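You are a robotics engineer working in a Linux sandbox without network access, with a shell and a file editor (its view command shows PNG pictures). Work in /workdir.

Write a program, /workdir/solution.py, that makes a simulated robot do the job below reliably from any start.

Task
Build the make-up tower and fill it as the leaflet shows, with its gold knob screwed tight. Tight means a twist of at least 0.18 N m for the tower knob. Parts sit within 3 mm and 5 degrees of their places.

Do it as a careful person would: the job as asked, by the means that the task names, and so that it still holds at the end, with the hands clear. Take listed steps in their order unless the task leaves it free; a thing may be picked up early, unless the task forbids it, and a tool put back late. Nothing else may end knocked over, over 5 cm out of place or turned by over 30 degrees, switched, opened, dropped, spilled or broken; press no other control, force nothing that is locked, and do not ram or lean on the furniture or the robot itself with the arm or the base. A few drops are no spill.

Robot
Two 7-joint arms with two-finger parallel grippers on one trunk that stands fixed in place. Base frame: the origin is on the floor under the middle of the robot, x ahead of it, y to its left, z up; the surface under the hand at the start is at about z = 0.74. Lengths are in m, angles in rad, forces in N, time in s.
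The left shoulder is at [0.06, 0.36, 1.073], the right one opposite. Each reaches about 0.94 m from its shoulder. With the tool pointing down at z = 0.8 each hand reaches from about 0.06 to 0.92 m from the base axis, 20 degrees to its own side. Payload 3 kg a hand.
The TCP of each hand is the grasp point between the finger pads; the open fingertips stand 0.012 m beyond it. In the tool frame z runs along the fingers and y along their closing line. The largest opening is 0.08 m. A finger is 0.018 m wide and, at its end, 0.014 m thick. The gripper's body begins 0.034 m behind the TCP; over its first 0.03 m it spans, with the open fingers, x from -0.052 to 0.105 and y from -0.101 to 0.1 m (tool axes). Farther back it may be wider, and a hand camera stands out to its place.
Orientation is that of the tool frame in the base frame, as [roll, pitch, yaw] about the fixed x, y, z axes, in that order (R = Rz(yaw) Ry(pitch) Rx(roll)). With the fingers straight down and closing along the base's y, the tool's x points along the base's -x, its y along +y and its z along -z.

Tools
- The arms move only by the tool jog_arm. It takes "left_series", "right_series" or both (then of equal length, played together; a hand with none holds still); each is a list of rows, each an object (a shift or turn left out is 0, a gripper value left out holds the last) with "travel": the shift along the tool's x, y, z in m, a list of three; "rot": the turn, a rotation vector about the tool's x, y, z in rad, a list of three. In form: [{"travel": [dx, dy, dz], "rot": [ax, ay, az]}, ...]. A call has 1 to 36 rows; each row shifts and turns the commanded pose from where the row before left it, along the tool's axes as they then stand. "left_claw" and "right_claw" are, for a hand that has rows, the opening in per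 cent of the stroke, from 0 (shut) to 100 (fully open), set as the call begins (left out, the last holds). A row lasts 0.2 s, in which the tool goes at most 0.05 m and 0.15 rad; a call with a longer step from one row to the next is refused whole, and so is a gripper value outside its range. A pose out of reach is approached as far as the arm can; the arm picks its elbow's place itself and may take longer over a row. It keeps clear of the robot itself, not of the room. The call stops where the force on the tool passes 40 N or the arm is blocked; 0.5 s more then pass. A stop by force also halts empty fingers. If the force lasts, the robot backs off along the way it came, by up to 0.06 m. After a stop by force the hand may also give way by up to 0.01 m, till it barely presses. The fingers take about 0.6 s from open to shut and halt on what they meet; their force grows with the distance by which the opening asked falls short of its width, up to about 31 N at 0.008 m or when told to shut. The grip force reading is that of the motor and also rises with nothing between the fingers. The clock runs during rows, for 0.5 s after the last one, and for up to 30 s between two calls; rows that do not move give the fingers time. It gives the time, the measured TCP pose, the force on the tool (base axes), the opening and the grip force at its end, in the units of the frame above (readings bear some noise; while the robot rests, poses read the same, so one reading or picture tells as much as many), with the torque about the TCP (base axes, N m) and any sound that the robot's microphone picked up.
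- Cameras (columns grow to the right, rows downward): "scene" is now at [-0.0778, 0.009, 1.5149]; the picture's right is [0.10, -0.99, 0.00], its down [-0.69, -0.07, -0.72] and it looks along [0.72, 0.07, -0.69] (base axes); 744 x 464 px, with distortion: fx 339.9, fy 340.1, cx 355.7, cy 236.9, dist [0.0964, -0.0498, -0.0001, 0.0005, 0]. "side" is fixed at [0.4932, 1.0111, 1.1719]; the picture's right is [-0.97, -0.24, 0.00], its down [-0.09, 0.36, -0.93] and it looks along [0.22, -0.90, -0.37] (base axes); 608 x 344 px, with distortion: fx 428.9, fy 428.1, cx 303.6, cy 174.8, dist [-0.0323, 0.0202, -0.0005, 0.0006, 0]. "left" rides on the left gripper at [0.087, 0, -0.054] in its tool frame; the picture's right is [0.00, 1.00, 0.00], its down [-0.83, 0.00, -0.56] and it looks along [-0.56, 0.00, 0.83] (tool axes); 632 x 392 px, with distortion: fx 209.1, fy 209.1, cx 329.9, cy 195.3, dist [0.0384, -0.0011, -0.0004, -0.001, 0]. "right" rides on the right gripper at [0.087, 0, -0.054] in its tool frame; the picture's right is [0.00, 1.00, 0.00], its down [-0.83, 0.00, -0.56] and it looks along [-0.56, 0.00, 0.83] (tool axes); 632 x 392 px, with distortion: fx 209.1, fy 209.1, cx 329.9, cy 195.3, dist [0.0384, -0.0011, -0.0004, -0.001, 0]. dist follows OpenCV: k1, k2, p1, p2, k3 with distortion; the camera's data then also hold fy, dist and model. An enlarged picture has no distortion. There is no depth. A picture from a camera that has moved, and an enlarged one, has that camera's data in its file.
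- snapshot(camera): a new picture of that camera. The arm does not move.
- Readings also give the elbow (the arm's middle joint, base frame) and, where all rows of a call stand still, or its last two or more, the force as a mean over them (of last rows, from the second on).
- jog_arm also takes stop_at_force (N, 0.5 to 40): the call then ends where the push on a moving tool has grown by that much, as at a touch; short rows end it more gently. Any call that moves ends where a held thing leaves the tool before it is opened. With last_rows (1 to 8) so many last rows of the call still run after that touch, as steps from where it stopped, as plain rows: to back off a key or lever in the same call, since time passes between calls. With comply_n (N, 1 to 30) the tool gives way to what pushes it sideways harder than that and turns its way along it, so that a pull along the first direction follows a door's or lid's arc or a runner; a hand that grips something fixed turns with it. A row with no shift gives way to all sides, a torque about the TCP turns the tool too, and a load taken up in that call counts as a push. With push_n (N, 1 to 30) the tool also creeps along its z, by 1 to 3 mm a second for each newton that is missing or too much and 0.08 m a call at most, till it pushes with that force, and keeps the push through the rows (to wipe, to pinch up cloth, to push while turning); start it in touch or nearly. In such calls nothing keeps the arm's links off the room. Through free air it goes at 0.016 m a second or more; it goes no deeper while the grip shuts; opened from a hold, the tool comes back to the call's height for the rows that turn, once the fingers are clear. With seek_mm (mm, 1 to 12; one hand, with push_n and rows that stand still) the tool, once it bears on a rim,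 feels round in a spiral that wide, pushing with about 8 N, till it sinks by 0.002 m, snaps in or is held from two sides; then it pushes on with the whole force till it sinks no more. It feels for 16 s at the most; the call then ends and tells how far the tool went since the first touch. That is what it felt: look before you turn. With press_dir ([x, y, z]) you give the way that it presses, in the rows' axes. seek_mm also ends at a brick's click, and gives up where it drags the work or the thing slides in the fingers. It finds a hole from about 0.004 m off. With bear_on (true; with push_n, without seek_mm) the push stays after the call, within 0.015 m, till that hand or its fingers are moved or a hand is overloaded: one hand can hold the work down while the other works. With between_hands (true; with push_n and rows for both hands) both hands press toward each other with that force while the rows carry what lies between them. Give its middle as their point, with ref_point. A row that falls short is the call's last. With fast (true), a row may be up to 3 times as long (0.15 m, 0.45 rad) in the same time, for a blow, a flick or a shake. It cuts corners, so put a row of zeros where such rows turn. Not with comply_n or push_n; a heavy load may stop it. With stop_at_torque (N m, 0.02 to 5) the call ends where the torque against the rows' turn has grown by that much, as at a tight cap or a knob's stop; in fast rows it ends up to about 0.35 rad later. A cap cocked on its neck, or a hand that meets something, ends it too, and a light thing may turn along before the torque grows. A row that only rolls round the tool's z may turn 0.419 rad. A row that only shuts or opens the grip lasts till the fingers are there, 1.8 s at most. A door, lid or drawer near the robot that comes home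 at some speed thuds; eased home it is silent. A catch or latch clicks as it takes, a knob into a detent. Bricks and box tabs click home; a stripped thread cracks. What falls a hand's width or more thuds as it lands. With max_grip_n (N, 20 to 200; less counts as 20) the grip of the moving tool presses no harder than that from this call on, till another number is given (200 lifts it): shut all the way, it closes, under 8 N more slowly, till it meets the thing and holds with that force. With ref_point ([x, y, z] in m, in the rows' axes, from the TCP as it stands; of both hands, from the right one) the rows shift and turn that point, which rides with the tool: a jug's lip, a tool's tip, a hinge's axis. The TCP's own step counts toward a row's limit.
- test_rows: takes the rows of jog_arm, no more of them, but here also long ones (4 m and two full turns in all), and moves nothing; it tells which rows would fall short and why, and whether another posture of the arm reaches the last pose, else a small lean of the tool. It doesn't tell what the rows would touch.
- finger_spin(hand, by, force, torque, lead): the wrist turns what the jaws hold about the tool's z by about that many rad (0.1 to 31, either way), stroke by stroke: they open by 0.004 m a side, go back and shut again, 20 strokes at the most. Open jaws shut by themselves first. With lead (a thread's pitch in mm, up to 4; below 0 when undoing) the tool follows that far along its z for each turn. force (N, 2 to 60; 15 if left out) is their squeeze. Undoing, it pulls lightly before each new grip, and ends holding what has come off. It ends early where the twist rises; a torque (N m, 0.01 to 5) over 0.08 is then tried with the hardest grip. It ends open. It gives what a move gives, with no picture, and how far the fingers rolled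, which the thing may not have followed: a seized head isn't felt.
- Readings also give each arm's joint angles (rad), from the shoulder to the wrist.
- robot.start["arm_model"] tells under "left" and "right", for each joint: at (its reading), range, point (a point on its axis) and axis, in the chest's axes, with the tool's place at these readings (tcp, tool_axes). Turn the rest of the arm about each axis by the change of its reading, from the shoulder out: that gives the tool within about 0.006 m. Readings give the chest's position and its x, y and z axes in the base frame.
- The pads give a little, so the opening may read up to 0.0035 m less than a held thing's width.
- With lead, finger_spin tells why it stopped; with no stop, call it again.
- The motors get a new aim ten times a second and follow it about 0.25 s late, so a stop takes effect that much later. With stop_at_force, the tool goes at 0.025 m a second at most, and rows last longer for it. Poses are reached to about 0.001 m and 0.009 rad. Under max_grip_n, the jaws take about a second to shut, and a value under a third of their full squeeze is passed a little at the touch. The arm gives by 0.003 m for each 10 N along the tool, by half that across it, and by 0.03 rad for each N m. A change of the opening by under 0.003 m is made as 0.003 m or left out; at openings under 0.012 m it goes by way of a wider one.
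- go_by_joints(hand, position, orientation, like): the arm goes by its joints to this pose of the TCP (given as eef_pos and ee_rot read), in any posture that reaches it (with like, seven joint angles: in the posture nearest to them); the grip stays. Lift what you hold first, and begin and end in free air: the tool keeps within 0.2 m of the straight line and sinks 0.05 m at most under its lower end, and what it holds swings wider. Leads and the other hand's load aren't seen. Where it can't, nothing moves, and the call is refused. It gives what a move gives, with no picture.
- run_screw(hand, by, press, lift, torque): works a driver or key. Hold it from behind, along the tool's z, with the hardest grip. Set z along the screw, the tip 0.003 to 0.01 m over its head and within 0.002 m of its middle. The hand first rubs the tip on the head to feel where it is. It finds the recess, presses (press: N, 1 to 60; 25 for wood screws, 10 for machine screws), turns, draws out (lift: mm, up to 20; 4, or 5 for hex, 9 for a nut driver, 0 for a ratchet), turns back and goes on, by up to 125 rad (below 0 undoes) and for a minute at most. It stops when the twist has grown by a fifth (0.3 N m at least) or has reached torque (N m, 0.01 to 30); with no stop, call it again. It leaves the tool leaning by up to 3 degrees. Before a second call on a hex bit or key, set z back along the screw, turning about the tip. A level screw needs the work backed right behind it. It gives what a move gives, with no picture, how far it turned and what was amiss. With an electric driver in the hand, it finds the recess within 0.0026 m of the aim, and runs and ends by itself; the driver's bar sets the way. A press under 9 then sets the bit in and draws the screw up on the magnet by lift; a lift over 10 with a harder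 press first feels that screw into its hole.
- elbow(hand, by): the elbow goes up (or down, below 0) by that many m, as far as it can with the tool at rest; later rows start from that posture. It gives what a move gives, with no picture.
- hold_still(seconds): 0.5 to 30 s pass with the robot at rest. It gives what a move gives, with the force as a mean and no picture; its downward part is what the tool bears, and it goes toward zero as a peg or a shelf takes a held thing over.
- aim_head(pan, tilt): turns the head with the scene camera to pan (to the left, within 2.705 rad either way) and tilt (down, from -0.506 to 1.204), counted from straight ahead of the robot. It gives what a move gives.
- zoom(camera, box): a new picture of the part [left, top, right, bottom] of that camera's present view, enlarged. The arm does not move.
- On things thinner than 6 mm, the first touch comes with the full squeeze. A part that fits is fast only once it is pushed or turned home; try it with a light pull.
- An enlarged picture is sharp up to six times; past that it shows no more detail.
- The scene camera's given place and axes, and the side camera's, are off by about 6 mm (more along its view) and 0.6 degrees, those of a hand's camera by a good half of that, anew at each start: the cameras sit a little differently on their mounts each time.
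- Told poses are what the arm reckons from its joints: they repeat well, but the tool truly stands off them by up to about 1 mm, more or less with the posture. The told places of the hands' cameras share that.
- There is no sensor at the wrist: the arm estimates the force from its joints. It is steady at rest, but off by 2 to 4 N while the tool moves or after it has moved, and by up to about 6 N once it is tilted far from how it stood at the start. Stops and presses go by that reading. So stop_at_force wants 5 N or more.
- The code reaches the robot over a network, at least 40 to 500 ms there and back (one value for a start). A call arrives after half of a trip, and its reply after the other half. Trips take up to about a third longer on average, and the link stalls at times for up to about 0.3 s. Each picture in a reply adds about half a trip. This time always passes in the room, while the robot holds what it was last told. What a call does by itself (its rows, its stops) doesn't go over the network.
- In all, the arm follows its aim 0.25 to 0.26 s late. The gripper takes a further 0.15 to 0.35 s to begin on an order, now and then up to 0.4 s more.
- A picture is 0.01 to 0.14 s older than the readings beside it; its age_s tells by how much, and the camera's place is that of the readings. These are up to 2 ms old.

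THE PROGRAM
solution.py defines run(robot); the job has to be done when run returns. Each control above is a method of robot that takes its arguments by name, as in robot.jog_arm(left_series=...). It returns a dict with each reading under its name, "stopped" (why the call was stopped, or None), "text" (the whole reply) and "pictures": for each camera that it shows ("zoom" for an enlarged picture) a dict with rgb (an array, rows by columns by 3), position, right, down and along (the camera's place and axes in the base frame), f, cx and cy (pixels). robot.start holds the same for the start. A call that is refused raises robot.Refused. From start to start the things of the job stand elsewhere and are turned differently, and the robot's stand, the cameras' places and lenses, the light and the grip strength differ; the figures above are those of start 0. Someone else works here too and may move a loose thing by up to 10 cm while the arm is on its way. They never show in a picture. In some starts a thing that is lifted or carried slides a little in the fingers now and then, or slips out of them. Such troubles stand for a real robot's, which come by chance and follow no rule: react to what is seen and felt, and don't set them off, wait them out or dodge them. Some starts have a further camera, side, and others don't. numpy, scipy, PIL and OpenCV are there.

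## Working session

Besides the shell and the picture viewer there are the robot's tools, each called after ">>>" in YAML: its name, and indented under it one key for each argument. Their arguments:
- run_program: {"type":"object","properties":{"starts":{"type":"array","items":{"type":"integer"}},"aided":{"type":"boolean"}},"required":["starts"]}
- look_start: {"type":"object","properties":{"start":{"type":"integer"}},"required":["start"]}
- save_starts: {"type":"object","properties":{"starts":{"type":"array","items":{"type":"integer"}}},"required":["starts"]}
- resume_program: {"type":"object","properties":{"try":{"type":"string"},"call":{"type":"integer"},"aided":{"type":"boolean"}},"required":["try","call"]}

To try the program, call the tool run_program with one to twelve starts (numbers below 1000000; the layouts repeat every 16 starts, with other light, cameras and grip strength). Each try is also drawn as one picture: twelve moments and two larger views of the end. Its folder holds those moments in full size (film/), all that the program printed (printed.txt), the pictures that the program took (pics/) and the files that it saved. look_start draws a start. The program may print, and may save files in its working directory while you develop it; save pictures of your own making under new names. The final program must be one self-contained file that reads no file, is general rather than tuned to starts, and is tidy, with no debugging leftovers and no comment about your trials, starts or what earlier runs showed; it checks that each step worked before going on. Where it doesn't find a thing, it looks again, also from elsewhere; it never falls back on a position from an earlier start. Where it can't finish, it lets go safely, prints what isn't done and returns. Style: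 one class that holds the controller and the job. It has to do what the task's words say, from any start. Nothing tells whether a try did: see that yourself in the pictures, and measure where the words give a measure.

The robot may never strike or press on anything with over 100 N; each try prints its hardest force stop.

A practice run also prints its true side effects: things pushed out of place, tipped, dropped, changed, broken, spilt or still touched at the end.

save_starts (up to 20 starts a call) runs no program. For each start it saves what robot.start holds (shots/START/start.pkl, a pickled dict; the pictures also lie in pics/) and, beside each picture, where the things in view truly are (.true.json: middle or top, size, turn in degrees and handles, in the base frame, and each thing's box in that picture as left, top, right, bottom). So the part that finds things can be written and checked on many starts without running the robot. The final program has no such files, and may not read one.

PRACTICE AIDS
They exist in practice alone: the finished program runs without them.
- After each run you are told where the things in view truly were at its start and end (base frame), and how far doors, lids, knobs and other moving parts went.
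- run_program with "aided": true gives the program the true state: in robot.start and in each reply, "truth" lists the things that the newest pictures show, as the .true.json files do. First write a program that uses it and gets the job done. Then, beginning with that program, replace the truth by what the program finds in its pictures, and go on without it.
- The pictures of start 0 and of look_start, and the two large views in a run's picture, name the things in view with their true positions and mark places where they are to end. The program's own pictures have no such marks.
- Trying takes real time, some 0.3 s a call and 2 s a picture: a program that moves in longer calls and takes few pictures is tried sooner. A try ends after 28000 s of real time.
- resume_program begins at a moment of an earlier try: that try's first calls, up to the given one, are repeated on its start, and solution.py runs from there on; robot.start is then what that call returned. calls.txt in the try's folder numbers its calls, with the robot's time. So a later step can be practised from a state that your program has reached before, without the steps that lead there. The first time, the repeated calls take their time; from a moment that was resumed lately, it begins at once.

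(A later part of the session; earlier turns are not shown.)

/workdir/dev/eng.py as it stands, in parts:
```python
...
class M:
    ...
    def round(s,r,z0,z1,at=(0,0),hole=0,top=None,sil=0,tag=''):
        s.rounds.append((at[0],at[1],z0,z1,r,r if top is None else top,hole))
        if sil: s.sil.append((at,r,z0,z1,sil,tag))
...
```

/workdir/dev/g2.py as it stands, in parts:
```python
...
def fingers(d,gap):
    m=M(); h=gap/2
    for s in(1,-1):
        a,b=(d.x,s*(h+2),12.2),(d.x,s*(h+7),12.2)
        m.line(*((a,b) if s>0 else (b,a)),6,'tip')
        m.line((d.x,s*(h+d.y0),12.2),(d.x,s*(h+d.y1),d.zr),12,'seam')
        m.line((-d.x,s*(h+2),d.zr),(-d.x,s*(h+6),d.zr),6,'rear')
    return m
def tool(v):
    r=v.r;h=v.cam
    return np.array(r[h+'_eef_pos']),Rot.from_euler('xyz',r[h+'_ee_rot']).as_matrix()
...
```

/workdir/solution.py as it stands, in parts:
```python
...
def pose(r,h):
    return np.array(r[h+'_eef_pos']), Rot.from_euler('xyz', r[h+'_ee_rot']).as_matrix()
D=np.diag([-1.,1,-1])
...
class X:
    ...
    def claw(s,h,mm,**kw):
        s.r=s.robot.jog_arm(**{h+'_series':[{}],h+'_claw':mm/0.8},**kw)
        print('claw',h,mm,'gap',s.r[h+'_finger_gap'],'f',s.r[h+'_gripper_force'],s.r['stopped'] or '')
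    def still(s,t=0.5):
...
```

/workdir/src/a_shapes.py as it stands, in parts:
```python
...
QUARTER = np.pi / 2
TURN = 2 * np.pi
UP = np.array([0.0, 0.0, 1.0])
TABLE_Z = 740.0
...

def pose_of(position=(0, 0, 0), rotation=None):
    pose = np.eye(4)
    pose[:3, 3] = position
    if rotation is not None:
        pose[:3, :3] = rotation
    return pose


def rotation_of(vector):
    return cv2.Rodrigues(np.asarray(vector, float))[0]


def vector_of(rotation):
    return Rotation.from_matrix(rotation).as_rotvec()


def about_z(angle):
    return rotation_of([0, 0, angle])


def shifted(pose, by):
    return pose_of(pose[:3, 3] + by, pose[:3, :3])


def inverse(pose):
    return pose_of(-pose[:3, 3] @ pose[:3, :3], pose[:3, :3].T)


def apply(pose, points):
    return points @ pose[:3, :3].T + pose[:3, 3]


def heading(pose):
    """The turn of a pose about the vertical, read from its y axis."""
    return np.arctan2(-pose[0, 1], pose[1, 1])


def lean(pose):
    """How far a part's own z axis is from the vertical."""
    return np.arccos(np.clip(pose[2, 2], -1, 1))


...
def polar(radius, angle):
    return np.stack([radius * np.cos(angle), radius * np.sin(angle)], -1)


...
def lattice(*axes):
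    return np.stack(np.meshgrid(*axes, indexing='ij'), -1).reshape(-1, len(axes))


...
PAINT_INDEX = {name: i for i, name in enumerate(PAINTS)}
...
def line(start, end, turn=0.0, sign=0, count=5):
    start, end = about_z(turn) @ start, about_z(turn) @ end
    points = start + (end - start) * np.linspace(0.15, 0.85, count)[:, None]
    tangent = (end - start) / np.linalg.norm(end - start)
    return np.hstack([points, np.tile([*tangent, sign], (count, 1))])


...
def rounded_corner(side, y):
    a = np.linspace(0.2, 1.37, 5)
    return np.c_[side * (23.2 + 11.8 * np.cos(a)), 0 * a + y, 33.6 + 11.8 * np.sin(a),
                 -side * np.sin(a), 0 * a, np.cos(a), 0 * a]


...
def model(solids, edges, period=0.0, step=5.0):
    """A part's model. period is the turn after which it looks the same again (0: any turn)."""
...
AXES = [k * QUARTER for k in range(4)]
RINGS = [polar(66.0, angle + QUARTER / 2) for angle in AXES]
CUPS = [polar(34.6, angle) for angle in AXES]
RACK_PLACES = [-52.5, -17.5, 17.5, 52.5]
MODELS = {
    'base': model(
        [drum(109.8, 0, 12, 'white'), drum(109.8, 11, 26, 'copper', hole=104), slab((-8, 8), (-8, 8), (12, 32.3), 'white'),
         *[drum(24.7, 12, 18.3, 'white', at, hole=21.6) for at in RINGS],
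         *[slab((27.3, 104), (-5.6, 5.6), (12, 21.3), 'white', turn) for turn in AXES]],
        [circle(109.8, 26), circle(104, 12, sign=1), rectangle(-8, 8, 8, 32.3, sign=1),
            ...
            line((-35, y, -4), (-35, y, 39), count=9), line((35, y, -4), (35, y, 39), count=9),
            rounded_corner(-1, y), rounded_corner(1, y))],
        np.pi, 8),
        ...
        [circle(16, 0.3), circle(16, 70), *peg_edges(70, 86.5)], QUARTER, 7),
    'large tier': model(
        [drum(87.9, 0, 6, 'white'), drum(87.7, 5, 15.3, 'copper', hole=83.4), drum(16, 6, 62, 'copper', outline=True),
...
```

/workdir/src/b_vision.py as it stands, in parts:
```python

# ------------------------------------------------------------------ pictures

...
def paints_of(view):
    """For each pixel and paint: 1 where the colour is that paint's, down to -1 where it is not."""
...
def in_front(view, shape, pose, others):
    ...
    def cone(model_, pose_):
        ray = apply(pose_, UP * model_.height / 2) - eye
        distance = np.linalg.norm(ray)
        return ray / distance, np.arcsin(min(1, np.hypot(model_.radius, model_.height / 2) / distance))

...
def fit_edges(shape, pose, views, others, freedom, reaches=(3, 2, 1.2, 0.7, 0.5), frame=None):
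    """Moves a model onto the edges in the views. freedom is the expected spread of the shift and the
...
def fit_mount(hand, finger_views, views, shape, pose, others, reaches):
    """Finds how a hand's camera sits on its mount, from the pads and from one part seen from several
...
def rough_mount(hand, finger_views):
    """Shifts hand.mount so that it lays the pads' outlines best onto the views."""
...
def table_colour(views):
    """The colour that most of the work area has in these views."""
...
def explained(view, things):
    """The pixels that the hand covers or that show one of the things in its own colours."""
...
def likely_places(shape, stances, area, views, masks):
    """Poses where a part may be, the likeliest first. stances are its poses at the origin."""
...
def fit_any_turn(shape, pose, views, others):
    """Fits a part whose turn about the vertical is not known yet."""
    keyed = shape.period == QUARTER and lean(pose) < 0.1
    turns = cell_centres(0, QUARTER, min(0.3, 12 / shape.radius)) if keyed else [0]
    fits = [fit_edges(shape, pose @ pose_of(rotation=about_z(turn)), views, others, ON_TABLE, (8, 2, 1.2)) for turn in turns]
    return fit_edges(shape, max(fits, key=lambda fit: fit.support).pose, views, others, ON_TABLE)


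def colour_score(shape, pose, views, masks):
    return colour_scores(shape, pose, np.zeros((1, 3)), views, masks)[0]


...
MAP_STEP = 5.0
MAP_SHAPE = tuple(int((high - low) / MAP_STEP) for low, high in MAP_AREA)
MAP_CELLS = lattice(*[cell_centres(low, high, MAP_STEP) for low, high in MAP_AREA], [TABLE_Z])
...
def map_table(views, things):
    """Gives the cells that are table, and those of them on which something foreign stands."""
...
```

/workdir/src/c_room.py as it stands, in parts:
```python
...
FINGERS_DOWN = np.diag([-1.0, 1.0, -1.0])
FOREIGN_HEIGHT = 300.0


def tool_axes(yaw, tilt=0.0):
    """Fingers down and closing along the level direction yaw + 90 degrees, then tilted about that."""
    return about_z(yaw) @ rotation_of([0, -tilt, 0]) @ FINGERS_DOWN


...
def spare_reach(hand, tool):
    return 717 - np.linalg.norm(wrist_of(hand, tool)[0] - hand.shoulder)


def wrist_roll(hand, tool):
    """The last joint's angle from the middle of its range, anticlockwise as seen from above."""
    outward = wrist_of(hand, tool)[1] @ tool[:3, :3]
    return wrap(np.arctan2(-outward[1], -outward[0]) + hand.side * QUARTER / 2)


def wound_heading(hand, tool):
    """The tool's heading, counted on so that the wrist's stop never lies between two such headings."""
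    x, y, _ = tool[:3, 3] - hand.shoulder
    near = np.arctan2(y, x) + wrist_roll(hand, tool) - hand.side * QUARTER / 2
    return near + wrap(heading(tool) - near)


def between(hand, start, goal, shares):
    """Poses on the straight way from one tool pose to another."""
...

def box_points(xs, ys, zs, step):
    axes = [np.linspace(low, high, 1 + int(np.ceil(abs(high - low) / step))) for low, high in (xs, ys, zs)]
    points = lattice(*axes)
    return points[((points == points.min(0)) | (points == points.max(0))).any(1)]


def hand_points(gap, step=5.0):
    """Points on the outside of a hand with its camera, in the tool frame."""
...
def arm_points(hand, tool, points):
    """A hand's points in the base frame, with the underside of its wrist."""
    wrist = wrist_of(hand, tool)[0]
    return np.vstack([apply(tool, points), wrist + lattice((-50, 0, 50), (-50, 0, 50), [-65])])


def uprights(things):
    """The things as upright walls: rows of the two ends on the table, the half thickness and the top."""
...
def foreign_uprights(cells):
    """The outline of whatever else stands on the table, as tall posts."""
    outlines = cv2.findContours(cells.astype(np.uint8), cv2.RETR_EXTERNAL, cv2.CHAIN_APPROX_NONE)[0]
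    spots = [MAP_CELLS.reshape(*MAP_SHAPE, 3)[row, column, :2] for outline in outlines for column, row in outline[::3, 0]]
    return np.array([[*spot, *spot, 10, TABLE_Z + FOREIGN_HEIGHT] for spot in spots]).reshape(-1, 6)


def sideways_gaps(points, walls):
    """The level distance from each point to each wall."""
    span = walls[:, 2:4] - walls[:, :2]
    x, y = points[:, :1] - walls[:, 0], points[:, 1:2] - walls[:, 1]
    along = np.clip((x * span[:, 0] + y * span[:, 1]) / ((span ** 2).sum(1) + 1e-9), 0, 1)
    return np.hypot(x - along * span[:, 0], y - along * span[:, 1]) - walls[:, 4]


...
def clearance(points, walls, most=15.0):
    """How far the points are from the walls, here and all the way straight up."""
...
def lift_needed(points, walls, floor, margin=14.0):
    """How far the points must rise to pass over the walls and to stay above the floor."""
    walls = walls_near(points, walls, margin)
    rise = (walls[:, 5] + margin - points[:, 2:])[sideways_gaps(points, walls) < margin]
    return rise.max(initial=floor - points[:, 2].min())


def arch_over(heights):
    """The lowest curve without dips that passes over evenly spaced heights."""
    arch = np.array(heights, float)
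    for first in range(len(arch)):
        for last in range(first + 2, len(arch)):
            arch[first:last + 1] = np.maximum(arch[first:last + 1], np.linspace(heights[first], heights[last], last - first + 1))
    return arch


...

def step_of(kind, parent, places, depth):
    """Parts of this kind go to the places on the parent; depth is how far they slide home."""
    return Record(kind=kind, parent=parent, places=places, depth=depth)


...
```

```bash
cd /workdir; cat > src/d_job.py <<'E'


# ------------------------------------------------------------------ the job

ROW_SHIFT, ROW_TURN, ROWS_PER_CALL = 45.0, 0.135, 36
FULL_OPENING = 80.0
PAD_BOX = (180, 220, 480, 380)
OVERVIEW_BOXES = [(0, 40, 350, 256), (282, 40, 632, 256)]
SEARCH_AREA = ((500, 1030), (-720, 780))

# Poses of the left hand as x, y, z and yaw; the right hand's are their mirror images.
PARKED = (450, 480, 1150, 0)
LOOKOUTS = [(580, 300, 1120, 0), (730, 200, 1080, -QUARTER), (720, 160, 1080, -3.0), (680, 450, 1080, 0)]
# The sides from which a camera is shown the base: yaw, tilt, greatest distance from the shoulder, height.
CALIBRATION_SIDES = [(0, 0.3, 700, 920), (0, 0, 760, 890), (-QUARTER, 0, 770, 890), (-3.1, -0.35, 800, 900)]

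KNOB_PITCH = 1.25
KNOB_TORQUE = 0.3
MOST_SETBACKS = 25


class Setback(Exception):
    """A step did not work out; the job goes on from a new look at the table."""


class TowerBuilder:
    """Holds the robot, what is known of the table, and the steps of the job."""

    def __init__(self, robot):
        self.robot = robot
        self.hands = [Record(name=name, side=side, part=None, grip=None, calibrated=False)
                      for name, side in (('left', 1), ('right', -1))]
        self.note(robot.start)
        for hand in self.hands:
            hand.lens = lens = robot.start['pictures'][hand.name]
            axes = Rotation.from_matrix(np.array([lens['right'], lens['down'], lens['along']]).T).as_matrix()
            hand.mount = hand.told_mount = inverse(hand.tool) @ pose_of(1000 * np.array(lens['position']), axes)
            hand.shoulder = 1000 * np.add(robot.start['chest position'], robot.start['arm_model'][hand.name]['point'][0])
        self.loose, self.tower = [], []
        self.free_cells, self.foreign = None, np.zeros((0, 6))
        self.base_is_set = self.knob_is_tight = False

    # -------------------------------------------------------------- moving

    def note(self, reply):
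        self.reply = reply
        for hand in self.hands:
            axes = Rotation.from_euler('xyz', reply[hand.name + '_ee_rot']).as_matrix()
            hand.tool = pose_of(1000 * np.array(reply[hand.name + '_eef_pos']), axes)
            hand.gap = 1000 * reply[hand.name + '_finger_gap']

    def jog(self, hand, poses, opening=None, **options):
        """Takes the tool through the poses, a row for each. Tells whether nothing stopped it."""
        if opening is not None:
            options[hand.name + '_claw'] = 100 * opening / FULL_OPENING
        steps = [inverse(before) @ after for before, after in zip([hand.tool, *poses], poses)]
        rows = [{'travel': (step[:3, 3] / 1000).tolist(), 'rot': vector_of(step[:3, :3]).tolist()} for step in steps]
        for first in range(0, len(rows), ROWS_PER_CALL):
            self.note(self.robot.jog_arm(**{hand.name + '_series': rows[first:first + ROWS_PER_CALL]}, **options))
            DEV.jog(self, hand, poses[min(len(poses), first + ROWS_PER_CALL) - 1], len(rows), options)  #DEV
            if self.reply['stopped']:
                return False
        return True

    def move(self, hand, waypoints, row_shift=ROW_SHIFT, **options):
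        """Goes straight from waypoint to waypoint, slowing down at each."""
        poses = [hand.tool]
        for waypoint in waypoints:
            poses += paced(hand, [poses[-1], waypoint], row_shift)
        return self.jog(hand, poses[1:], **options)

    def set_opening(self, hand, opening):
        self.jog(hand, [hand.tool], opening)

    def rest(self):
        self.note(self.robot.hold_still(seconds=0.5))

    def travel(self, hand, goal, opening=None):
        """Goes up and across, over all that is in the way, to the goal or as near above it as is safe."""
        points = hand_points(max(hand.gap, opening or 0), 12)
        if hand.part:
            points = np.vstack([points, apply(hand.grip, np.vstack([hand.part.model.hull, hand.part.model.skin[:, :3]]))])
        walls = self.walls()
        still_out = [kind for kind in HOLDS if sum(part.kind == kind for part in self.tower) < COUNTS[kind]]
        floor = TABLE_Z + 12 + max((MODELS[kind].height for kind in still_out), default=0)
        way = between(hand, hand.tool, goal, np.linspace(0, 1, 2 + int(2 * rows_needed(hand, hand.tool, goal))))
        heights = [pose[2, 3] + max(0, lift_needed(arm_points(hand, pose, points), walls, floor)) for pose in way]
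        way = [shifted(pose, UP * (height - pose[2, 3])) for pose, height in zip(way, arch_over(heights))]
        rising = paced(hand, [hand.tool, way[0]], 30) if way[0][2, 3] > hand.tool[2, 3] + 1 else []
        if not self.jog(hand, rising + paced(hand, way), opening):
            raise Setback(f'the {hand.name} hand was stopped on its way: {self.reply["stopped"]}')
        if distance(hand.tool, way[-1]) > 15:
            raise Setback(f'the {hand.name} hand fell short')

    def lower(self, hand, goal):
        """Goes over the goal and then down to it, feeling for anything in the way."""
        above = shifted(goal, UP * max(0, hand.tool[2, 3] - goal[2, 3]))
        if not self.move(hand, [above, goal], 12, stop_at_force=9):
            raise Setback(f'the {hand.name} hand was stopped on its way down: {self.reply["stopped"]}')

    def settle(self, hand, goal, within=0.35):
        """Corrects what is left of the way to the goal."""
        for _ in range(4):
            error = inverse(hand.tool) @ goal
            if np.linalg.norm((goal - hand.tool)[:2, 3]) < within and np.linalg.norm(vector_of(error[:3, :3])) < 0.008:
                return
            self.jog(hand, [*paced(hand, [hand.tool, goal], 10), goal, goal])

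    def go_to_station(self, hand, station):
        x, y, z, yaw = station
        goal = pose_of((x, hand.side * y, z), tool_axes(hand.side * yaw))
        if distance(hand.tool, goal) > 20:
            self.travel(hand, goal, None if hand.part else FULL_OPENING)

    def make_way_for(self, hand):
        for other in self.hands:
            if other is not hand:
                self.go_to_station(other, PARKED)

    # -------------------------------------------------------------- looking

    def zoom(self, hand, box):
        picture = self.robot.zoom(camera=hand.name, box=[float(side) for side in box])['pictures']['zoom']
        return make_view(picture, hand)

    def look(self, hand, points):
        """An enlarged picture of these points."""
        self.rest()
        seen = apply(inverse(hand.tool @ hand.mount), points)
        rays = np.clip(seen[:, :2] / np.maximum(seen[:, 2:], 5), -1.6, 1.6)
        lens = hand.lens
        pixels = rays * (1 + lens['dist'][0] * (rays ** 2).sum(1, keepdims=True)) * lens['f'] + [lens['cx'], lens['cy']]
        size = np.array(lens['rgb'].shape[1::-1])
        low, high = np.clip([pixels.min(0) - 8, pixels.max(0) + 8], 0, size)
        half = np.maximum(high - low, size / 6) / 2
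        middle = np.clip((low + high) / 2, half, size - half)
        return self.zoom(hand, [*(middle - half), *(middle + half)])

    def look_at(self, hand, thing):
        return self.look(hand, apply(thing.pose, thing.model.hull))

    def overview(self, hand, station):
        self.go_to_station(hand, station)
        self.rest()
        return [self.zoom(hand, box) for box in OVERVIEW_BOXES]

    def things(self, but=None):
        return [thing for thing in self.tower + self.loose if thing is not but]

    def in_sight(self, but=None):
        """All things that can hide others, with those in the hands."""
        held = [make_thing(hand.part.kind, hand.tool @ hand.grip) for hand in self.hands if hand.part not in (None, but)]
        return self.things(but) + held

    def walls(self, but=None):
        return np.vstack([uprights(self.things(but)), self.foreign])

    def part(self, kind):
        """The tower's part of this kind."""
        return next(part for part in self.tower if part.kind == kind)

    def refit(self, thing, views, freedom, reaches=(6, 3, 2, 1.2, 0.7, 0.5)):
        """Fits a thing anew and, if it is in the tower, moves the whole tower with it."""
        freedom = np.array(freedom) * [1, 1, 1, 1, 1, thing.model.period > 0]
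        fit = fit_edges(thing.model, thing.pose, views, self.in_sight(thing), freedom, reaches)
        DEV.fit(self, 'refit', thing, views, fit)  #DEV
        if fit.support < 0.4 or fit.count < 15:
            raise Setback(f'the {thing.kind} is not where it was')
        motion = fit.pose @ inverse(thing.pose)
        for moved in self.tower if any(part is thing for part in self.tower) else [thing]:
            moved.pose = motion @ moved.pose

    def check_surroundings(self, hand, spot):
        """Makes sure that nothing has been moved near the spot."""
        view = self.look(hand, spot + lattice((-170, 0, 170), (-170, 0, 170), [0]))
        for thing in self.loose:
            if thing.kind != 'rack' and np.linalg.norm((thing.pose[:3, 3] - spot)[:2]) < 240:
                score = colour_score(thing.model, thing.pose, [view], [explained(view, self.in_sight(thing))])
                DEV.around(thing, score)  #DEV
                if score < -0.15:
                    raise Setback(f'a {thing.kind} has been moved')

    # -------------------------------------------------------------- finding the parts

    def calibrate(self):
        """Finds how the hands' cameras sit on their mounts, from their own pads and from the base."""
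        views = []
        for hand in self.hands:
            own = self.overview(hand, LOOKOUTS[0])
            if not hand.calibrated:
                hand.pads = [self.zoom(hand, PAD_BOX)]
                rough_mount(hand, hand.pads)
                fit_mount(hand, hand.pads, [], None, np.eye(4), [], (2, 1, 0.5))
                hand.table_colour = table_colour(own)
            views += own
        shape = MODELS['base']
        places = likely_places(shape, stances_of('base'), SEARCH_AREA, views, [explained(view, []) for view in views])
        if not places:
            raise Setback('the base is not to be seen')
        pose = fit_any_turn(shape, places[0][1], views, []).pose
        for hand in self.hands:
            if not hand.calibrated:
                self.make_way_for(hand)
                fit = fit_mount(hand, hand.pads, self.circle_round(hand, pose), shape, pose, [], (10, 6, 3, 2, 1.2, 0.7, 0.5, 0.5))
                DEV.say('calibrated', hand.name, fit.support, fit.pose[:3, 3], (inverse(hand.told_mount) @ hand.mount)[:3, 3])  #DEV
                if fit.support < 0.45:
                    raise Setback(f'the {hand.name} camera does not see the base where it was')
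                hand.calibrated, pose = True, fit.pose

    def circle_round(self, hand, pose):
        """Views of the base from several sides."""
        x, y, _ = pose[:3, 3] - hand.shoulder
        bearing, views = np.arctan2(y, x), []
        for yaw, tilt, farthest, height in CALIBRATION_SIDES:
            spot = hand.shoulder[:2] + polar(min(np.hypot(x, y), farthest), bearing)
            self.travel(hand, pose_of((*spot, height), tool_axes(bearing + hand.side * yaw, tilt)))
            views.append(self.look(hand, apply(pose, MODELS['base'].hull)))
        return views

    def survey(self):
        """Finds all the parts, from as many sides as it takes, and maps the table."""
        views = []
        for station in LOOKOUTS:
            for hand in self.hands:
                if station is not LOOKOUTS[0]:
                    self.make_way_for(hand)
                views += self.overview(hand, station)
            self.recognise(views)
            DEV.survey(self, views)  #DEV
            if not self.missing():
                break
        table, foreign = map_table(views, self.things())
        self.free_cells = table & ~foreign
        self.foreign = foreign_uprights(foreign | beyond_table_ends(table))
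        DEV.map(self, table, foreign)  #DEV

    def missing(self):
        """The kinds of part that are not all accounted for, with the number that lack."""
        lacking = {kind: count - sum(thing.kind == kind for thing in self.in_sight()) for kind, count in COUNTS.items()}
        return {kind: count for kind, count in lacking.items() if count > 0}

    def recognise(self, views):
        remembered, self.loose = self.loose, []
        for kind, count in self.missing().items():
            hints = [thing.pose for thing in remembered if thing.kind == kind]
            if kind == 'divider':
                hints += [rack.pose @ pose_of((0, y, 8)) for rack in self.loose if rack.kind == 'rack' for y in RACK_PLACES]
            count -= self.adopt(kind, hints, count, views)
            if count and kind != 'divider':
                places = likely_places(MODELS[kind], stances_of(kind), SEARCH_AREA, views, self.masks(kind, views))
                self.adopt(kind, [pose for _, pose in places[:count + 4]], count, views)

    def masks(self, kind, views):
        """The pixels that tell nothing about a further part of this kind."""
        masks = [explained(view, self.in_sight()) for view in views]
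        if kind == 'rack':
            masks = [mask | (paints_of(view)[..., PAINT_INDEX['pink']] > -0.5) for view, mask in zip(views, masks)]
        return masks

    def adopt(self, kind, poses, most, views):
        """Takes those of the poses at which the views bear a part out, the best first. Gives their number."""
        shape = MODELS[kind]
        fits = [fit_any_turn(shape, pose, views, self.in_sight()) for pose in poses if self.has_room(shape, pose)]
        for adopted in range(most):
            masks = self.masks(kind, views) if fits else []
            fits = [fit for fit in fits if self.has_room(shape, fit.pose)]
            for fit in fits:
                fit.colour = colour_score(shape, fit.pose, views, masks)
            likely = [fit for fit in fits if fit.colour > 0.2 and fit.support > 0.4 and fit.colour + fit.support > 0.9]
            DEV.adopt(kind, fits, likely, adopted == most - 1)  #DEV
            if not likely:
                return adopted
            self.loose.append(make_thing(kind, max(likely, key=lambda fit: fit.colour + fit.support).pose))
        return most

    def has_room(self, shape, pose):
        core = apply(pose, shape.centre + 0.6 * (shape.hull - shape.centre))
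        others = [thing for thing in self.things() if thing.kind != 'rack' or shape is not MODELS['divider']]
        return clearance(np.vstack([core, apply(pose, shape.centre)]), uprights(others)) > 0

    # -------------------------------------------------------------- choosing grips and places

    def easiest(self, hand, kind, poses, grip, walls):
        """The least awkward of the part's poses for a hand with this grip, and how awkward it is."""
        points = hand_points(opening_for(kind))
        return min(((awkwardness(hand, pose @ grip, points, walls), i, pose) for i, pose in enumerate(poses)))[::2]

    def plan(self, thing, goals):
        """The hand, the grip and the poses in which a thing is best taken and put at one of the goals."""
        turns, walls = turns_of(thing.model), self.walls(thing)
        takes = [thing.pose @ turn for turn in turns]
        puts = [goal @ turn for goal in goals for turn in turns]
        best = Record(cost=np.inf)
        for tilt in TILTS:
            for hand in self.hands:
                for grip in grips_of(thing.kind, tilt):
                    cost = 8 * abs(tilt)
                    if cost < best.cost:
                        taking, take = self.easiest(hand, thing.kind, takes, grip, walls)
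                        cost += taking
                    if cost < best.cost:
                        putting, put = self.easiest(hand, thing.kind, puts, grip, walls)
                        cost += putting
                    if cost < best.cost:
                        best = Record(cost=cost, thing=thing, hand=hand, grip=grip, take=take, put=put)
        return best

    def free_spots(self, thing, near, keep_clear):
        """Poses on the table, the nearest first, where a thing can stand well apart from all else."""
        room = cv2.distanceTransform(np.pad(self.free_cells, 1).astype(np.uint8), cv2.DIST_L2, 5)[1:-1, 1:-1] * MAP_STEP
        spots = MAP_CELLS[room.ravel() > thing.model.radius + 35]
        spots = spots[(spots[:, :2] // MAP_STEP % 4 == 0).all(1)]
        gaps = sideways_gaps(spots, np.vstack([self.walls(thing), *keep_clear])).min(1) - thing.model.radius
        spots, gaps = spots[gaps > 25], gaps[gaps > 25]
        farness = np.min([np.linalg.norm((spots - hand.shoulder)[:, :2], axis=1) for hand in self.hands], axis=0)
        costs = np.linalg.norm(spots - near, axis=1) + 5 * np.maximum(0, 70 - gaps) + 5 * np.maximum(0, farness - 740)
        return [pose_of(spot) for spot in spots[np.argsort(costs)[:4]]]

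    def choose_work_place(self, base):
        """Where both hands reach all of the tower and the least has to be put aside. Gives that too."""
        room = cv2.distanceTransform(np.pad(self.free_cells, 1).astype(np.uint8), cv2.DIST_L2, 5)[1:-1, 1:-1] * MAP_STEP
        spots = MAP_CELLS[room.ravel() > base.model.radius - 5]
        others = self.things(base)
        gaps = np.array([sideways_gaps(spots, uprights([thing])).min(1) for thing in others]) - base.model.radius
        farness = np.max([np.linalg.norm((spots - hand.shoulder)[:, :2], axis=1) for hand in self.hands], axis=0)
        trouble = np.array([{'rack': 1000, 'large tier': 3}.get(thing.kind, 1) for thing in others])
        costs = np.maximum(0, farness - 715) / 22 + trouble @ (gaps < 22) + 0.004 * np.maximum(0, 60 - gaps).sum(0)
        best = costs.argmin()
        return pose_of(spots[best]), [thing for thing, gap in zip(others, gaps[:, best]) if gap < 22]

    # -------------------------------------------------------------- taking and placing

    def pick(self, plan):
        """Takes a thing as planned and measures how it sits in the fingers."""
        hand, thing, grip = plan.hand, plan.thing, plan.grip
        DEV.plan(self, plan)  #DEV
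        thing.pose, opening = plan.take, opening_for(thing.kind)
        self.make_way_for(hand)
        views = []
        if thing.kind == 'divider':
            sides = [thing.pose @ grip @ pose_of((0, aside, 0)) for aside in (-70, 70)]
            self.travel(hand, max(sides, key=lambda side: spare_reach(hand, side)), opening)
            views.append(self.look_at(hand, thing))
        self.travel(hand, thing.pose @ grip, opening)
        self.check_surroundings(hand, thing.pose[:3, 3])
        self.refit(thing, [*views, self.look_at(hand, thing)], STANDING)
        self.lower(hand, thing.pose @ grip)
        self.refit(thing, [*views, self.look_at(hand, thing)], STANDING_STILL, (3, 2, 1.2, 0.7, 0.5))
        self.settle(hand, thing.pose @ grip, 0.8)
        self.set_opening(hand, 0)
        if not -3.8 < hand.gap - HOLDS[thing.kind][1] < 1.5:
            raise Setback(f'the fingers did not close on the {thing.kind}')
        self.loose = [other for other in self.loose if other is not thing]
        hand.part, hand.grip = thing, centred(thing.kind, inverse(hand.tool) @ thing.pose)
        self.measure_grip(hand, self.look_at(hand, thing), JUST_GRIPPED)

    def measure_grip(self, hand, view, freedom, reaches=(2, 1.2, 0.7, 0.5, 0.5)):
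        part = hand.part
        part.pose = hand.tool @ hand.grip
        frame = pose_of(hand.tool[:3, 3], about_z(heading(hand.tool)))
        freedom = np.array(freedom) * [1, 1, 1, 1, 1, part.model.period > 0]
        fit = fit_edges(part.model, part.pose, [view], self.things(), freedom, reaches, frame)
        DEV.fit(self, 'grip', part, [view], fit, frame)  #DEV
        if fit.support < 0.4:
            raise Setback(f'the {part.kind} does not sit in the fingers as it should')
        hand.grip = inverse(hand.tool) @ fit.pose

    def bring(self, hand, goal, depth, guide=None):
        """Brings the held part to just above its place, which moves with the guide. Gives the place."""
        kind = hand.part.kind
        self.travel(hand, goal @ inverse(hand.grip))
        self.check_surroundings(hand, goal[:3, 3])
        if guide:
            place = inverse(guide.pose) @ goal
            self.refit(guide, [self.look_at(hand, guide)], STANDING_HIGH)
            goal = guide.pose @ place
        self.measure_grip(hand, self.look(hand, apply(hand.tool @ hand.grip, MODELS[kind].hull)), CARRIED, (8, 4, 2, 1.2, 0.7, 0.5, 0.5))
        self.lower(hand, shifted(goal, UP * (depth + 3)) @ inverse(hand.grip))
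        return self.aim(hand, goal, depth, guide)

    def aim(self, hand, goal, depth, guide):
        """Looks at the held part and its place together and lines them up. Gives the place."""
        points = apply(hand.tool @ hand.grip, hand.part.model.hull)
        if guide:
            edges = apply(guide.pose, guide.model.edges[:, :3])
            points = np.vstack([points, edges[np.linalg.norm((edges - goal[:3, 3])[:, :2], axis=1) < hand.part.model.radius + 45]])
        view = self.look(hand, points)
        self.measure_grip(hand, view, STILL_HELD)
        if guide:
            place = inverse(guide.pose) @ goal
            self.refit(guide, [view], STANDING_STILL, (2, 1.2, 0.7, 0.5))
            goal = guide.pose @ place
        self.settle(hand, shifted(goal, UP * (depth + 3)) @ inverse(hand.grip))
        return goal

    def press(self, hand, goal, beyond=5.0, force=10):
        """Lowers the held part till it bears. Gives how far it then stands above its place."""
        way = (hand.tool @ hand.grip)[2, 3] - goal[2, 3] + beyond
        self.move(hand, [shifted(hand.tool, -UP * way)], 2, stop_at_force=force)
        proud = (hand.tool @ hand.grip)[2, 3] - goal[2, 3]
        DEV.press(self, hand, goal)  #DEV
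        return proud

    def release(self, hand):
        """Lets go of the held part, which counts as loose until it is seen in its place."""
        part = hand.part
        part.pose = hand.tool @ hand.grip
        self.set_opening(hand, opening_for(part.kind))
        hand.part = None
        self.loose.append(part)
        return part

    def put_on_table(self, hand, goal):
        self.bring(hand, goal, 0)
        self.press(hand, goal)
        part = self.release(hand)
        self.travel(hand, hand.tool)
        part.pose = pose_of((*part.pose[:2, 3], TABLE_Z), about_z(heading(part.pose)))
        self.refit(part, [self.look_at(hand, part)], STANDING)

    def put_in_tower(self, hand, goal, step):
        guide = self.part(step.guide)
        goal = self.bring(hand, goal, step.depth, guide)
        for attempt in range(4):
            if self.press(hand, goal, 12 if step.kind == 'knob' else 5) < 1.5:
                break
            self.move(hand, [shifted(goal, UP * (step.depth + 3)) @ inverse(hand.grip)], 10)
            goal = self.aim(hand, goal, step.depth, guide)
        else:
            raise Setback(f'the {step.kind} does not go into its place')
        if step.kind == 'knob':
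            self.tighten(hand)
            goal = shifted(goal, -UP * 11)
        part = self.release(hand)
        self.travel(hand, hand.tool)
        part.pose = goal
        self.refit(part, [self.look_at(hand, part)], SEATED, (3, 2, 1.2, 0.7, 0.5))
        if distance(part.pose, goal) > 2 or lean(part.pose) > 0.07:
            raise Setback(f'the {step.kind} does not sit in its place')
        self.loose.pop()
        self.tower.append(part)

    def tighten(self, hand):
        for _ in range(4):
            self.note(self.robot.finger_spin(hand=hand.name, by=25, force=25, torque=KNOB_TORQUE, lead=KNOB_PITCH))
            DEV.say('spin', hand.tool[:3, 3], hand.gap, self.reply['stopped'], self.reply['text'][:500])  #DEV
            if 'twist' in self.reply['text'] or 'tight' in self.reply['text']:
                break

    # -------------------------------------------------------------- the leaflet's steps

    def put_aside(self, thing, keep_clear=()):
        plan = self.plan(thing, self.free_spots(thing, thing.pose[:3, 3], keep_clear))
        if plan.cost == np.inf:
            raise Setback(f'the {thing.kind} cannot be put aside')
        self.pick(plan)
        self.put_on_table(plan.hand, plan.put)

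    def set_base(self):
        """Clears a work place and stands the base there."""
        base = next(thing for thing in self.loose if thing.kind == 'base')
        place, in_the_way = self.choose_work_place(base)
        DEV.say('work place', place[:3, 3], [thing.kind for thing in in_the_way])  #DEV
        for thing in in_the_way:
            self.put_aside(thing, [uprights([make_thing('base', place)])])
        plan = self.plan(base, [place])
        if plan.cost == np.inf:
            raise Setback('the base cannot be brought within reach')
        self.pick(plan)
        self.put_on_table(plan.hand, plan.put)
        self.tower.append(self.loose.pop())

    def open_places(self, step):
        places = [self.part(step.parent).pose @ place for place in step.places]
        return [place for place in places if not any(part.kind == step.kind and distance(part.pose, place) < 20 for part in self.tower)]

    def add(self, step):
        """Puts one more part of a step into the tower."""
        goals = self.open_places(step)
        plans = [self.plan(thing, goals) for thing in self.loose if thing.kind == step.kind]
        if not plans:
            raise Setback(f'no {step.kind} is to be seen')
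        plan = min(plans, key=lambda plan: plan.cost)
        if plan.cost == np.inf:
            raise Setback(f'no {step.kind} can be reached')
        self.pick(plan)
        self.put_in_tower(plan.hand, plan.put, step)

    def work(self):
        if not all(hand.calibrated for hand in self.hands):
            self.calibrate()
        self.survey()
        if not self.tower:
            self.set_base()
        for step in STEPS:
            while self.open_places(step):
                self.add(step)

    def recover(self):
        for hand in self.hands:
            if hand.part:
                self.release(hand)
            else:
                self.set_opening(hand, min(FULL_OPENING, hand.gap + 9))

    def build(self):
        for _ in range(MOST_SETBACKS):
            try:
                self.work()
                break
            except Setback as setback:
                print(f'Setback: {setback}.')
                if DEV.setback(self, setback): break  #DEV
                self.recover()
        for hand in self.hands:
            self.go_to_station(hand, PARKED)


def run(robot):
    DEV.begin(robot)  #DEV
    TowerBuilder(robot).build()
E
cat > dev/devlog.py <<'E'


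import pickle, time, atexit
class Dev:
    def __init__(s): s.log=[]; s.t=0; s.n=0; s.calls=0; s.stop=True; s.lines=[]
    def begin(s,robot):
        np.set_printoptions(suppress=True,linewidth=200,precision=2)
        s.f=open('log.txt','w'); s.pk=open('fits.pkl','wb'); s.t0=time.time()
        for name in ('jog_arm','zoom','hold_still','finger_spin','test_rows'):
            def wrapped(fn=getattr(robot,name),**kw):
                s.calls+=1; r=fn(**kw); s.t=r.get('time',s.t) or s.t
                if 'zoom' in r.get('pictures',{}): r['pictures']['zoom']['call']=s.calls
                return r
            setattr(robot,name,wrapped)
    def say(s,*a):
        print(f'[{s.calls} {s.t:.0f}]',*[f'{x:.2f}' if isinstance(x,float) else x for x in a],file=s.f); s.f.flush()
    def dump(s,**d): pickle.dump(dict(d,call=s.calls),s.pk); s.pk.flush()
    def view(s,v): return dict(hand=v.hand.name,tool=v.tool,gap=v.gap,mount=v.hand.mount,focal=v.focal,centre=v.centre,call=v.call,colour=v.hand.table_colour)
    def jog(s,b,hand,goal,n,opt):
        e=inverse(goal)@hand.tool
        s.say('  jog',hand.name[0],n,goal[:3,3].round(),'err',(hand.tool-goal)[:3,3],(1000*vector_of(e[:3,:3])).round(),'F',np.array(b.reply[hand.name+'_force']),'gap',hand.gap,{k[-4:]:round(v,1) for k,v in opt.items()},b.reply['stopped'] or '')
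    def fit(s,b,tag,thing,views,fit,frame=None):
        R=(frame if frame is not None else pose_of(rotation=about_z(heading(views[-1].tool))))[:3,:3]
        s.say(' ',tag,thing.kind,'d',(fit.pose-thing.pose)[:3,3]@R,(1000*vector_of(fit.pose[:3,:3]@thing.pose[:3,:3].T)@R).round(),'z',fit.pose[2,3],'sup',float(fit.support),fit.count)
        s.dump(tag=tag,kind=thing.kind,before=thing.pose,pose=fit.pose,support=fit.support,views=[s.view(v) for v in views],others=[(t.kind,t.pose) for t in b.in_sight(thing)])
    def around(s,thing,score):
        if score<0.15: s.say('  around',thing.kind,thing.pose[:2,3].round(),float(score))
    def adopt(s,kind,fits,likely,last):
        if likely:
            b=max(likely,key=lambda f:f.colour+f.support); s.lines.append(f'{kind[:3]}{b.colour*100:.0f}/{b.support*100:.0f}'); fits=[f for f in fits if f is not b]
        if fits and (last or not likely):
            b=max(fits,key=lambda f:f.colour+f.support); s.lines.append(f'({"" if likely else kind[:3]}{b.colour*100:.0f}/{b.support*100:.0f})')
    def survey(s,b,views):
        s.say('survey',' '.join(s.lines),'missing',b.missing()); s.lines=[]
        s.dump(tag='survey',views=[s.view(v) for v in views],loose=[(t.kind,t.pose) for t in b.loose],tower=[(t.kind,t.pose) for t in b.tower])
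    def map(s,b,table,foreign): s.dump(tag='map',table=table,foreign=foreign)
    def plan(s,b,p):
        s.say('PICK',p.thing.kind,p.hand.name,p.take[:3,3].round(),'->',p.put[:3,3].round(),'cost',float(p.cost),'tilt',float(np.arccos(np.clip(-p.grip[2,2],-1,1))),'yaws',float(heading(p.take@p.grip)),float(heading(p.put@p.grip)))
    def press(s,b,hand,goal):
        now=hand.tool@hand.grip; R=about_z(heading(hand.tool))
        s.say(' PRESS',hand.part.kind,(now-goal)[:3,3]@R,(1000*vector_of(now[:3,:3]@goal[:3,:3].T)@R).round(),'F',np.array(b.reply[hand.name+'_force'])@R)
    def setback(s,b,e):
        s.say('SETBACK',e); s.n+=1; return s.n>DEV_SETBACKS
DEV=Dev(); DEV_SETBACKS=0
_make_view=make_view
def make_view(picture,hand):
    v=_make_view(picture,hand); v.call=picture.get('call'); return v
E
python - <<'E'
import re
p='/workdir/src/c_room.py'; s=open(p).read()
s=s.replace('''def box_points(''','''def rows_needed(hand, start, goal, row_shift=ROW_SHIFT):
    first, last = wound_heading(hand, start), wound_heading(hand, goal)
    tipping = np.linalg.norm(vector_of(start[:3, :3].T @ about_z(first - last) @ goal[:3, :3]))
    return max(distance(start, goal) / row_shift, (abs(last - first) + tipping) / ROW_TURN)


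def paced(hand, way, row_shift=ROW_SHIFT):
    """The poses, a row apart, in which the tool follows a way with a gentle start and stop."""
    marks = np.cumsum([0] + [rows_needed(hand, *leg, row_shift) + 1e-9 for leg in zip(way, way[1:])])
    count = 1 if marks[-1] < 0.4 else int(np.ceil(marks[-1])) + 2
    speeds = np.minimum(1, np.minimum(1 + np.arange(count), count - np.arange(count)) / 2.5)
    places = np.interp(np.cumsum(speeds) / speeds.sum() * marks[-1], marks, np.arange(len(way)))
    legs = np.minimum(places.astype(int), len(way) - 2)
    return [between(hand, way[leg], way[leg + 1], [place - leg])[0] for place, leg in zip(places, legs)]


def box_points(''',1)
s=s.replace('''FOREIGN_HEIGHT = 300.0
''','''FOREIGN_HEIGHT = 300.0
ROW_SHIFT, ROW_TURN = 45.0, 0.135
''')
s=s.replace('''def sideways_gaps(''','''def beyond_table_ends(table):
    """The cells to the left and right of the table, where a wall or furniture may stand."""
    near = cv2.dilate(table.astype(np.uint8), np.ones((21, 21), np.uint8)).astype(bool)
    return ~near & (np.abs(MAP_CELLS[:, 1]) > 600).reshape(MAP_SHAPE)


def sideways_gaps(''',1)
s=s.replace('''def arch_over(''','''def awkwardness(hand, tool, points, walls):
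    """What a pose costs a hand in room, reach and roll; infinite where it cannot be taken."""
    spare = min(spare_reach(hand, tool), spare_reach(hand, shifted(tool, UP * max(30, 900 - tool[2, 3]))))
    roll = abs(wrist_roll(hand, tool))
    if spare < 8 or roll > 2.6:
        return np.inf
    room = clearance(arm_points(hand, tool, points), walls)
    if room < 2.5:
        return np.inf
    return (15 - room) / 4 + max(0, 40 - spare) / 15 + 0.15 * roll ** 2


def arch_over(''',1)
s=s[:s.index('def step_of')]+'''def step_of(kind, parent, places, depth, guide=None):
    """Parts of this kind go to the places on the parent, and slide home by depth. The guide is the
    part of the tower that the camera goes by."""
    return Record(kind=kind, parent=parent, places=places, depth=depth, guide=guide or parent)


STEPS = [
    step_of('pot', 'base', [pose_of((*at, 12)) for at in RINGS], 7),
    step_of('divider', 'base', [pose_of((*polar(65.9, turn), 12), about_z(turn)) for turn in AXES], 10),
    step_of('column', 'base', [pose_of((0, 0, 12))], 22),
    step_of('large tier', 'base', [pose_of((0, 0, 82))], 18),
    step_of('bottle', 'large tier', [pose_of((*at, 6)) for at in RINGS], 10),
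    step_of('small tier', 'large tier', [pose_of((0, 0, 62))], 42),
    step_of('knob', 'large tier', [pose_of((0, 0, 103))], 0),
    step_of('lipstick', 'small tier', [pose_of((*at, 5)) for at in CUPS], 11),
]
COUNTS = {'base': 1, 'large tier': 1, 'small tier': 1, 'rack': 1, 'divider': 4, 'column': 1, 'pot': 4,
          'lipstick': 4, 'bottle': 4, 'knob': 1}

# Where a part is gripped: how high the fingertips stand on it, its width there, and whether it is flat there.
HOLDS = {'base': (21.8, 16, True), 'pot': (20, 43, False), 'divider': (24, 4, True), 'column': (49, 32, False),
         'large tier': (65, 16, True), 'bottle': (38.5, 16, False), 'small tier': (16.8, 30, False), 'knob': (3, 30, False),
         'lipstick': (47.5, 20, False)}
TILTS = [0, 0.2, -0.2, 0.4, -0.4, 0.6, -0.6, 0.8, -0.8, 1.0, -1.0]

# How far a fit may shift and turn a part, in mm and rad.
STANDING = (6, 6, 0.3, 0.001, 0.001, 0.15)
STANDING_HIGH = (6, 6, 0.5, 0.002, 0.002, 0.1)
STANDING_STILL = (1, 1, 0.2, 0.001, 0.001, 0.01)
SEATED = (1, 1, 0.5, 0.01, 0.01, 0.05)
JUST_GRIPPED = (1, 0.1, 0.2, 0.003, 0.005, 0.02)
CARRIED = (1.5, 0.1, 3, 0.003, 0.04, 0.02)
STILL_HELD = (0.5, 0.1, 0.5, 0.003, 0.01, 0.01)


def make_thing(kind, pose):
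    return Record(kind=kind, model=MODELS[kind], pose=pose)


def stances_of(kind):
    """The poses at the table's origin in which a part is looked for."""
    count = {'rack': 12, 'small tier': 4}.get(kind, 1)
    return [pose_of(UP * TABLE_Z, about_z(MODELS[kind].period * i / count)) for i in range(count)]


def opening_for(kind):
    return max(HOLDS[kind][1] + 9, 16)


def grips_of(kind, tilt):
    """The different tool poses, in the part's frame, in which the fingers can take it with this tilt."""
    tips, _, flat = HOLDS[kind]
    height = tips + 12 * np.cos(tilt) + 9 * abs(np.sin(tilt))
    yaws = [0] if flat or not MODELS[kind].period else np.arange(6) * QUARTER / 6
    return [pose_of(UP * height, tool_axes(yaw, tilt)) for yaw in yaws]


def centred(kind, grip):
    """A part's pose in the tool frame once the fingers have closed on it and lined it up."""
    at = apply(inverse(grip), np.zeros(3))[2] * UP
    closing = grip[1, :3]
    lined_up = np.round(closing) if HOLDS[kind][2] else closing * [1, 1, 0]
    rotation = grip[:3, :3] @ rotation_of(np.cross(lined_up, closing))
    return pose_of(apply(grip, at) * [1, 0, 1] - rotation @ at, rotation)


def turns_of(shape):
    """The turns about its own axis after which a part fits its place again."""
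    return [pose_of(rotation=about_z(turn)) for turn in np.arange(0, TURN - 0.01, shape.period or TURN / 24)]
'''
open(p,'w').write(s)
p='/workdir/src/a_shapes.py'; s=open(p).read()
s=s.replace('''def heading(pose):''','''def distance(pose, other):
    return np.linalg.norm(pose[:3, 3] - other[:3, 3])


def heading(pose):''',1)
s=s.replace('''rounded_corner(-1, y), rounded_corner(1, y))],''','''rounded_corner(-1, y), rounded_corner(1, y))] + [line((x, -1.5, 0), (x, 1.5, 0)) for x in (-35, 35)],''')
open(p,'w').write(s)
p='/workdir/src/b_vision.py'; s=open(p).read()
s=s.replace("distance = np.linalg.norm(ray)\n        return ray / distance, np.arcsin(min(1, np.hypot(model_.radius, model_.height / 2) / distance))","length = np.linalg.norm(ray)\n        return ray / length, np.arcsin(min(1, np.hypot(model_.radius, model_.height / 2) / length))")
open(p,'w').write(s)
p='/workdir/src/d_job.py'; s=open(p).read()
s=s.replace("ROW_SHIFT, ROW_TURN, ROWS_PER_CALL = 45.0, 0.135, 36","ROWS_PER_CALL = 36")
open(p,'w').write(s)
E
cat > build.py <<'E'
import sys,re
parts=[open(f'/workdir/src/{f}.py').read() for f in ('a_shapes','b_vision','c_room','d_job')]
s=''.join(parts)
if 'final' in sys.argv: s=''.join(l for l in s.splitlines(True) if not l.rstrip().endswith('#DEV'))
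else:
    s+=open('/workdir/dev/devlog.py').read()
    for a in sys.argv[1:]: s+=(open(a).read() if a.endswith('.py') else a)+'\n'
compile(s,'solution.py','exec'); open('/workdir/solution.py','w').write(s); print(len(s.splitlines()),'lines')
E
python build.py
```

```text
1478 lines
```

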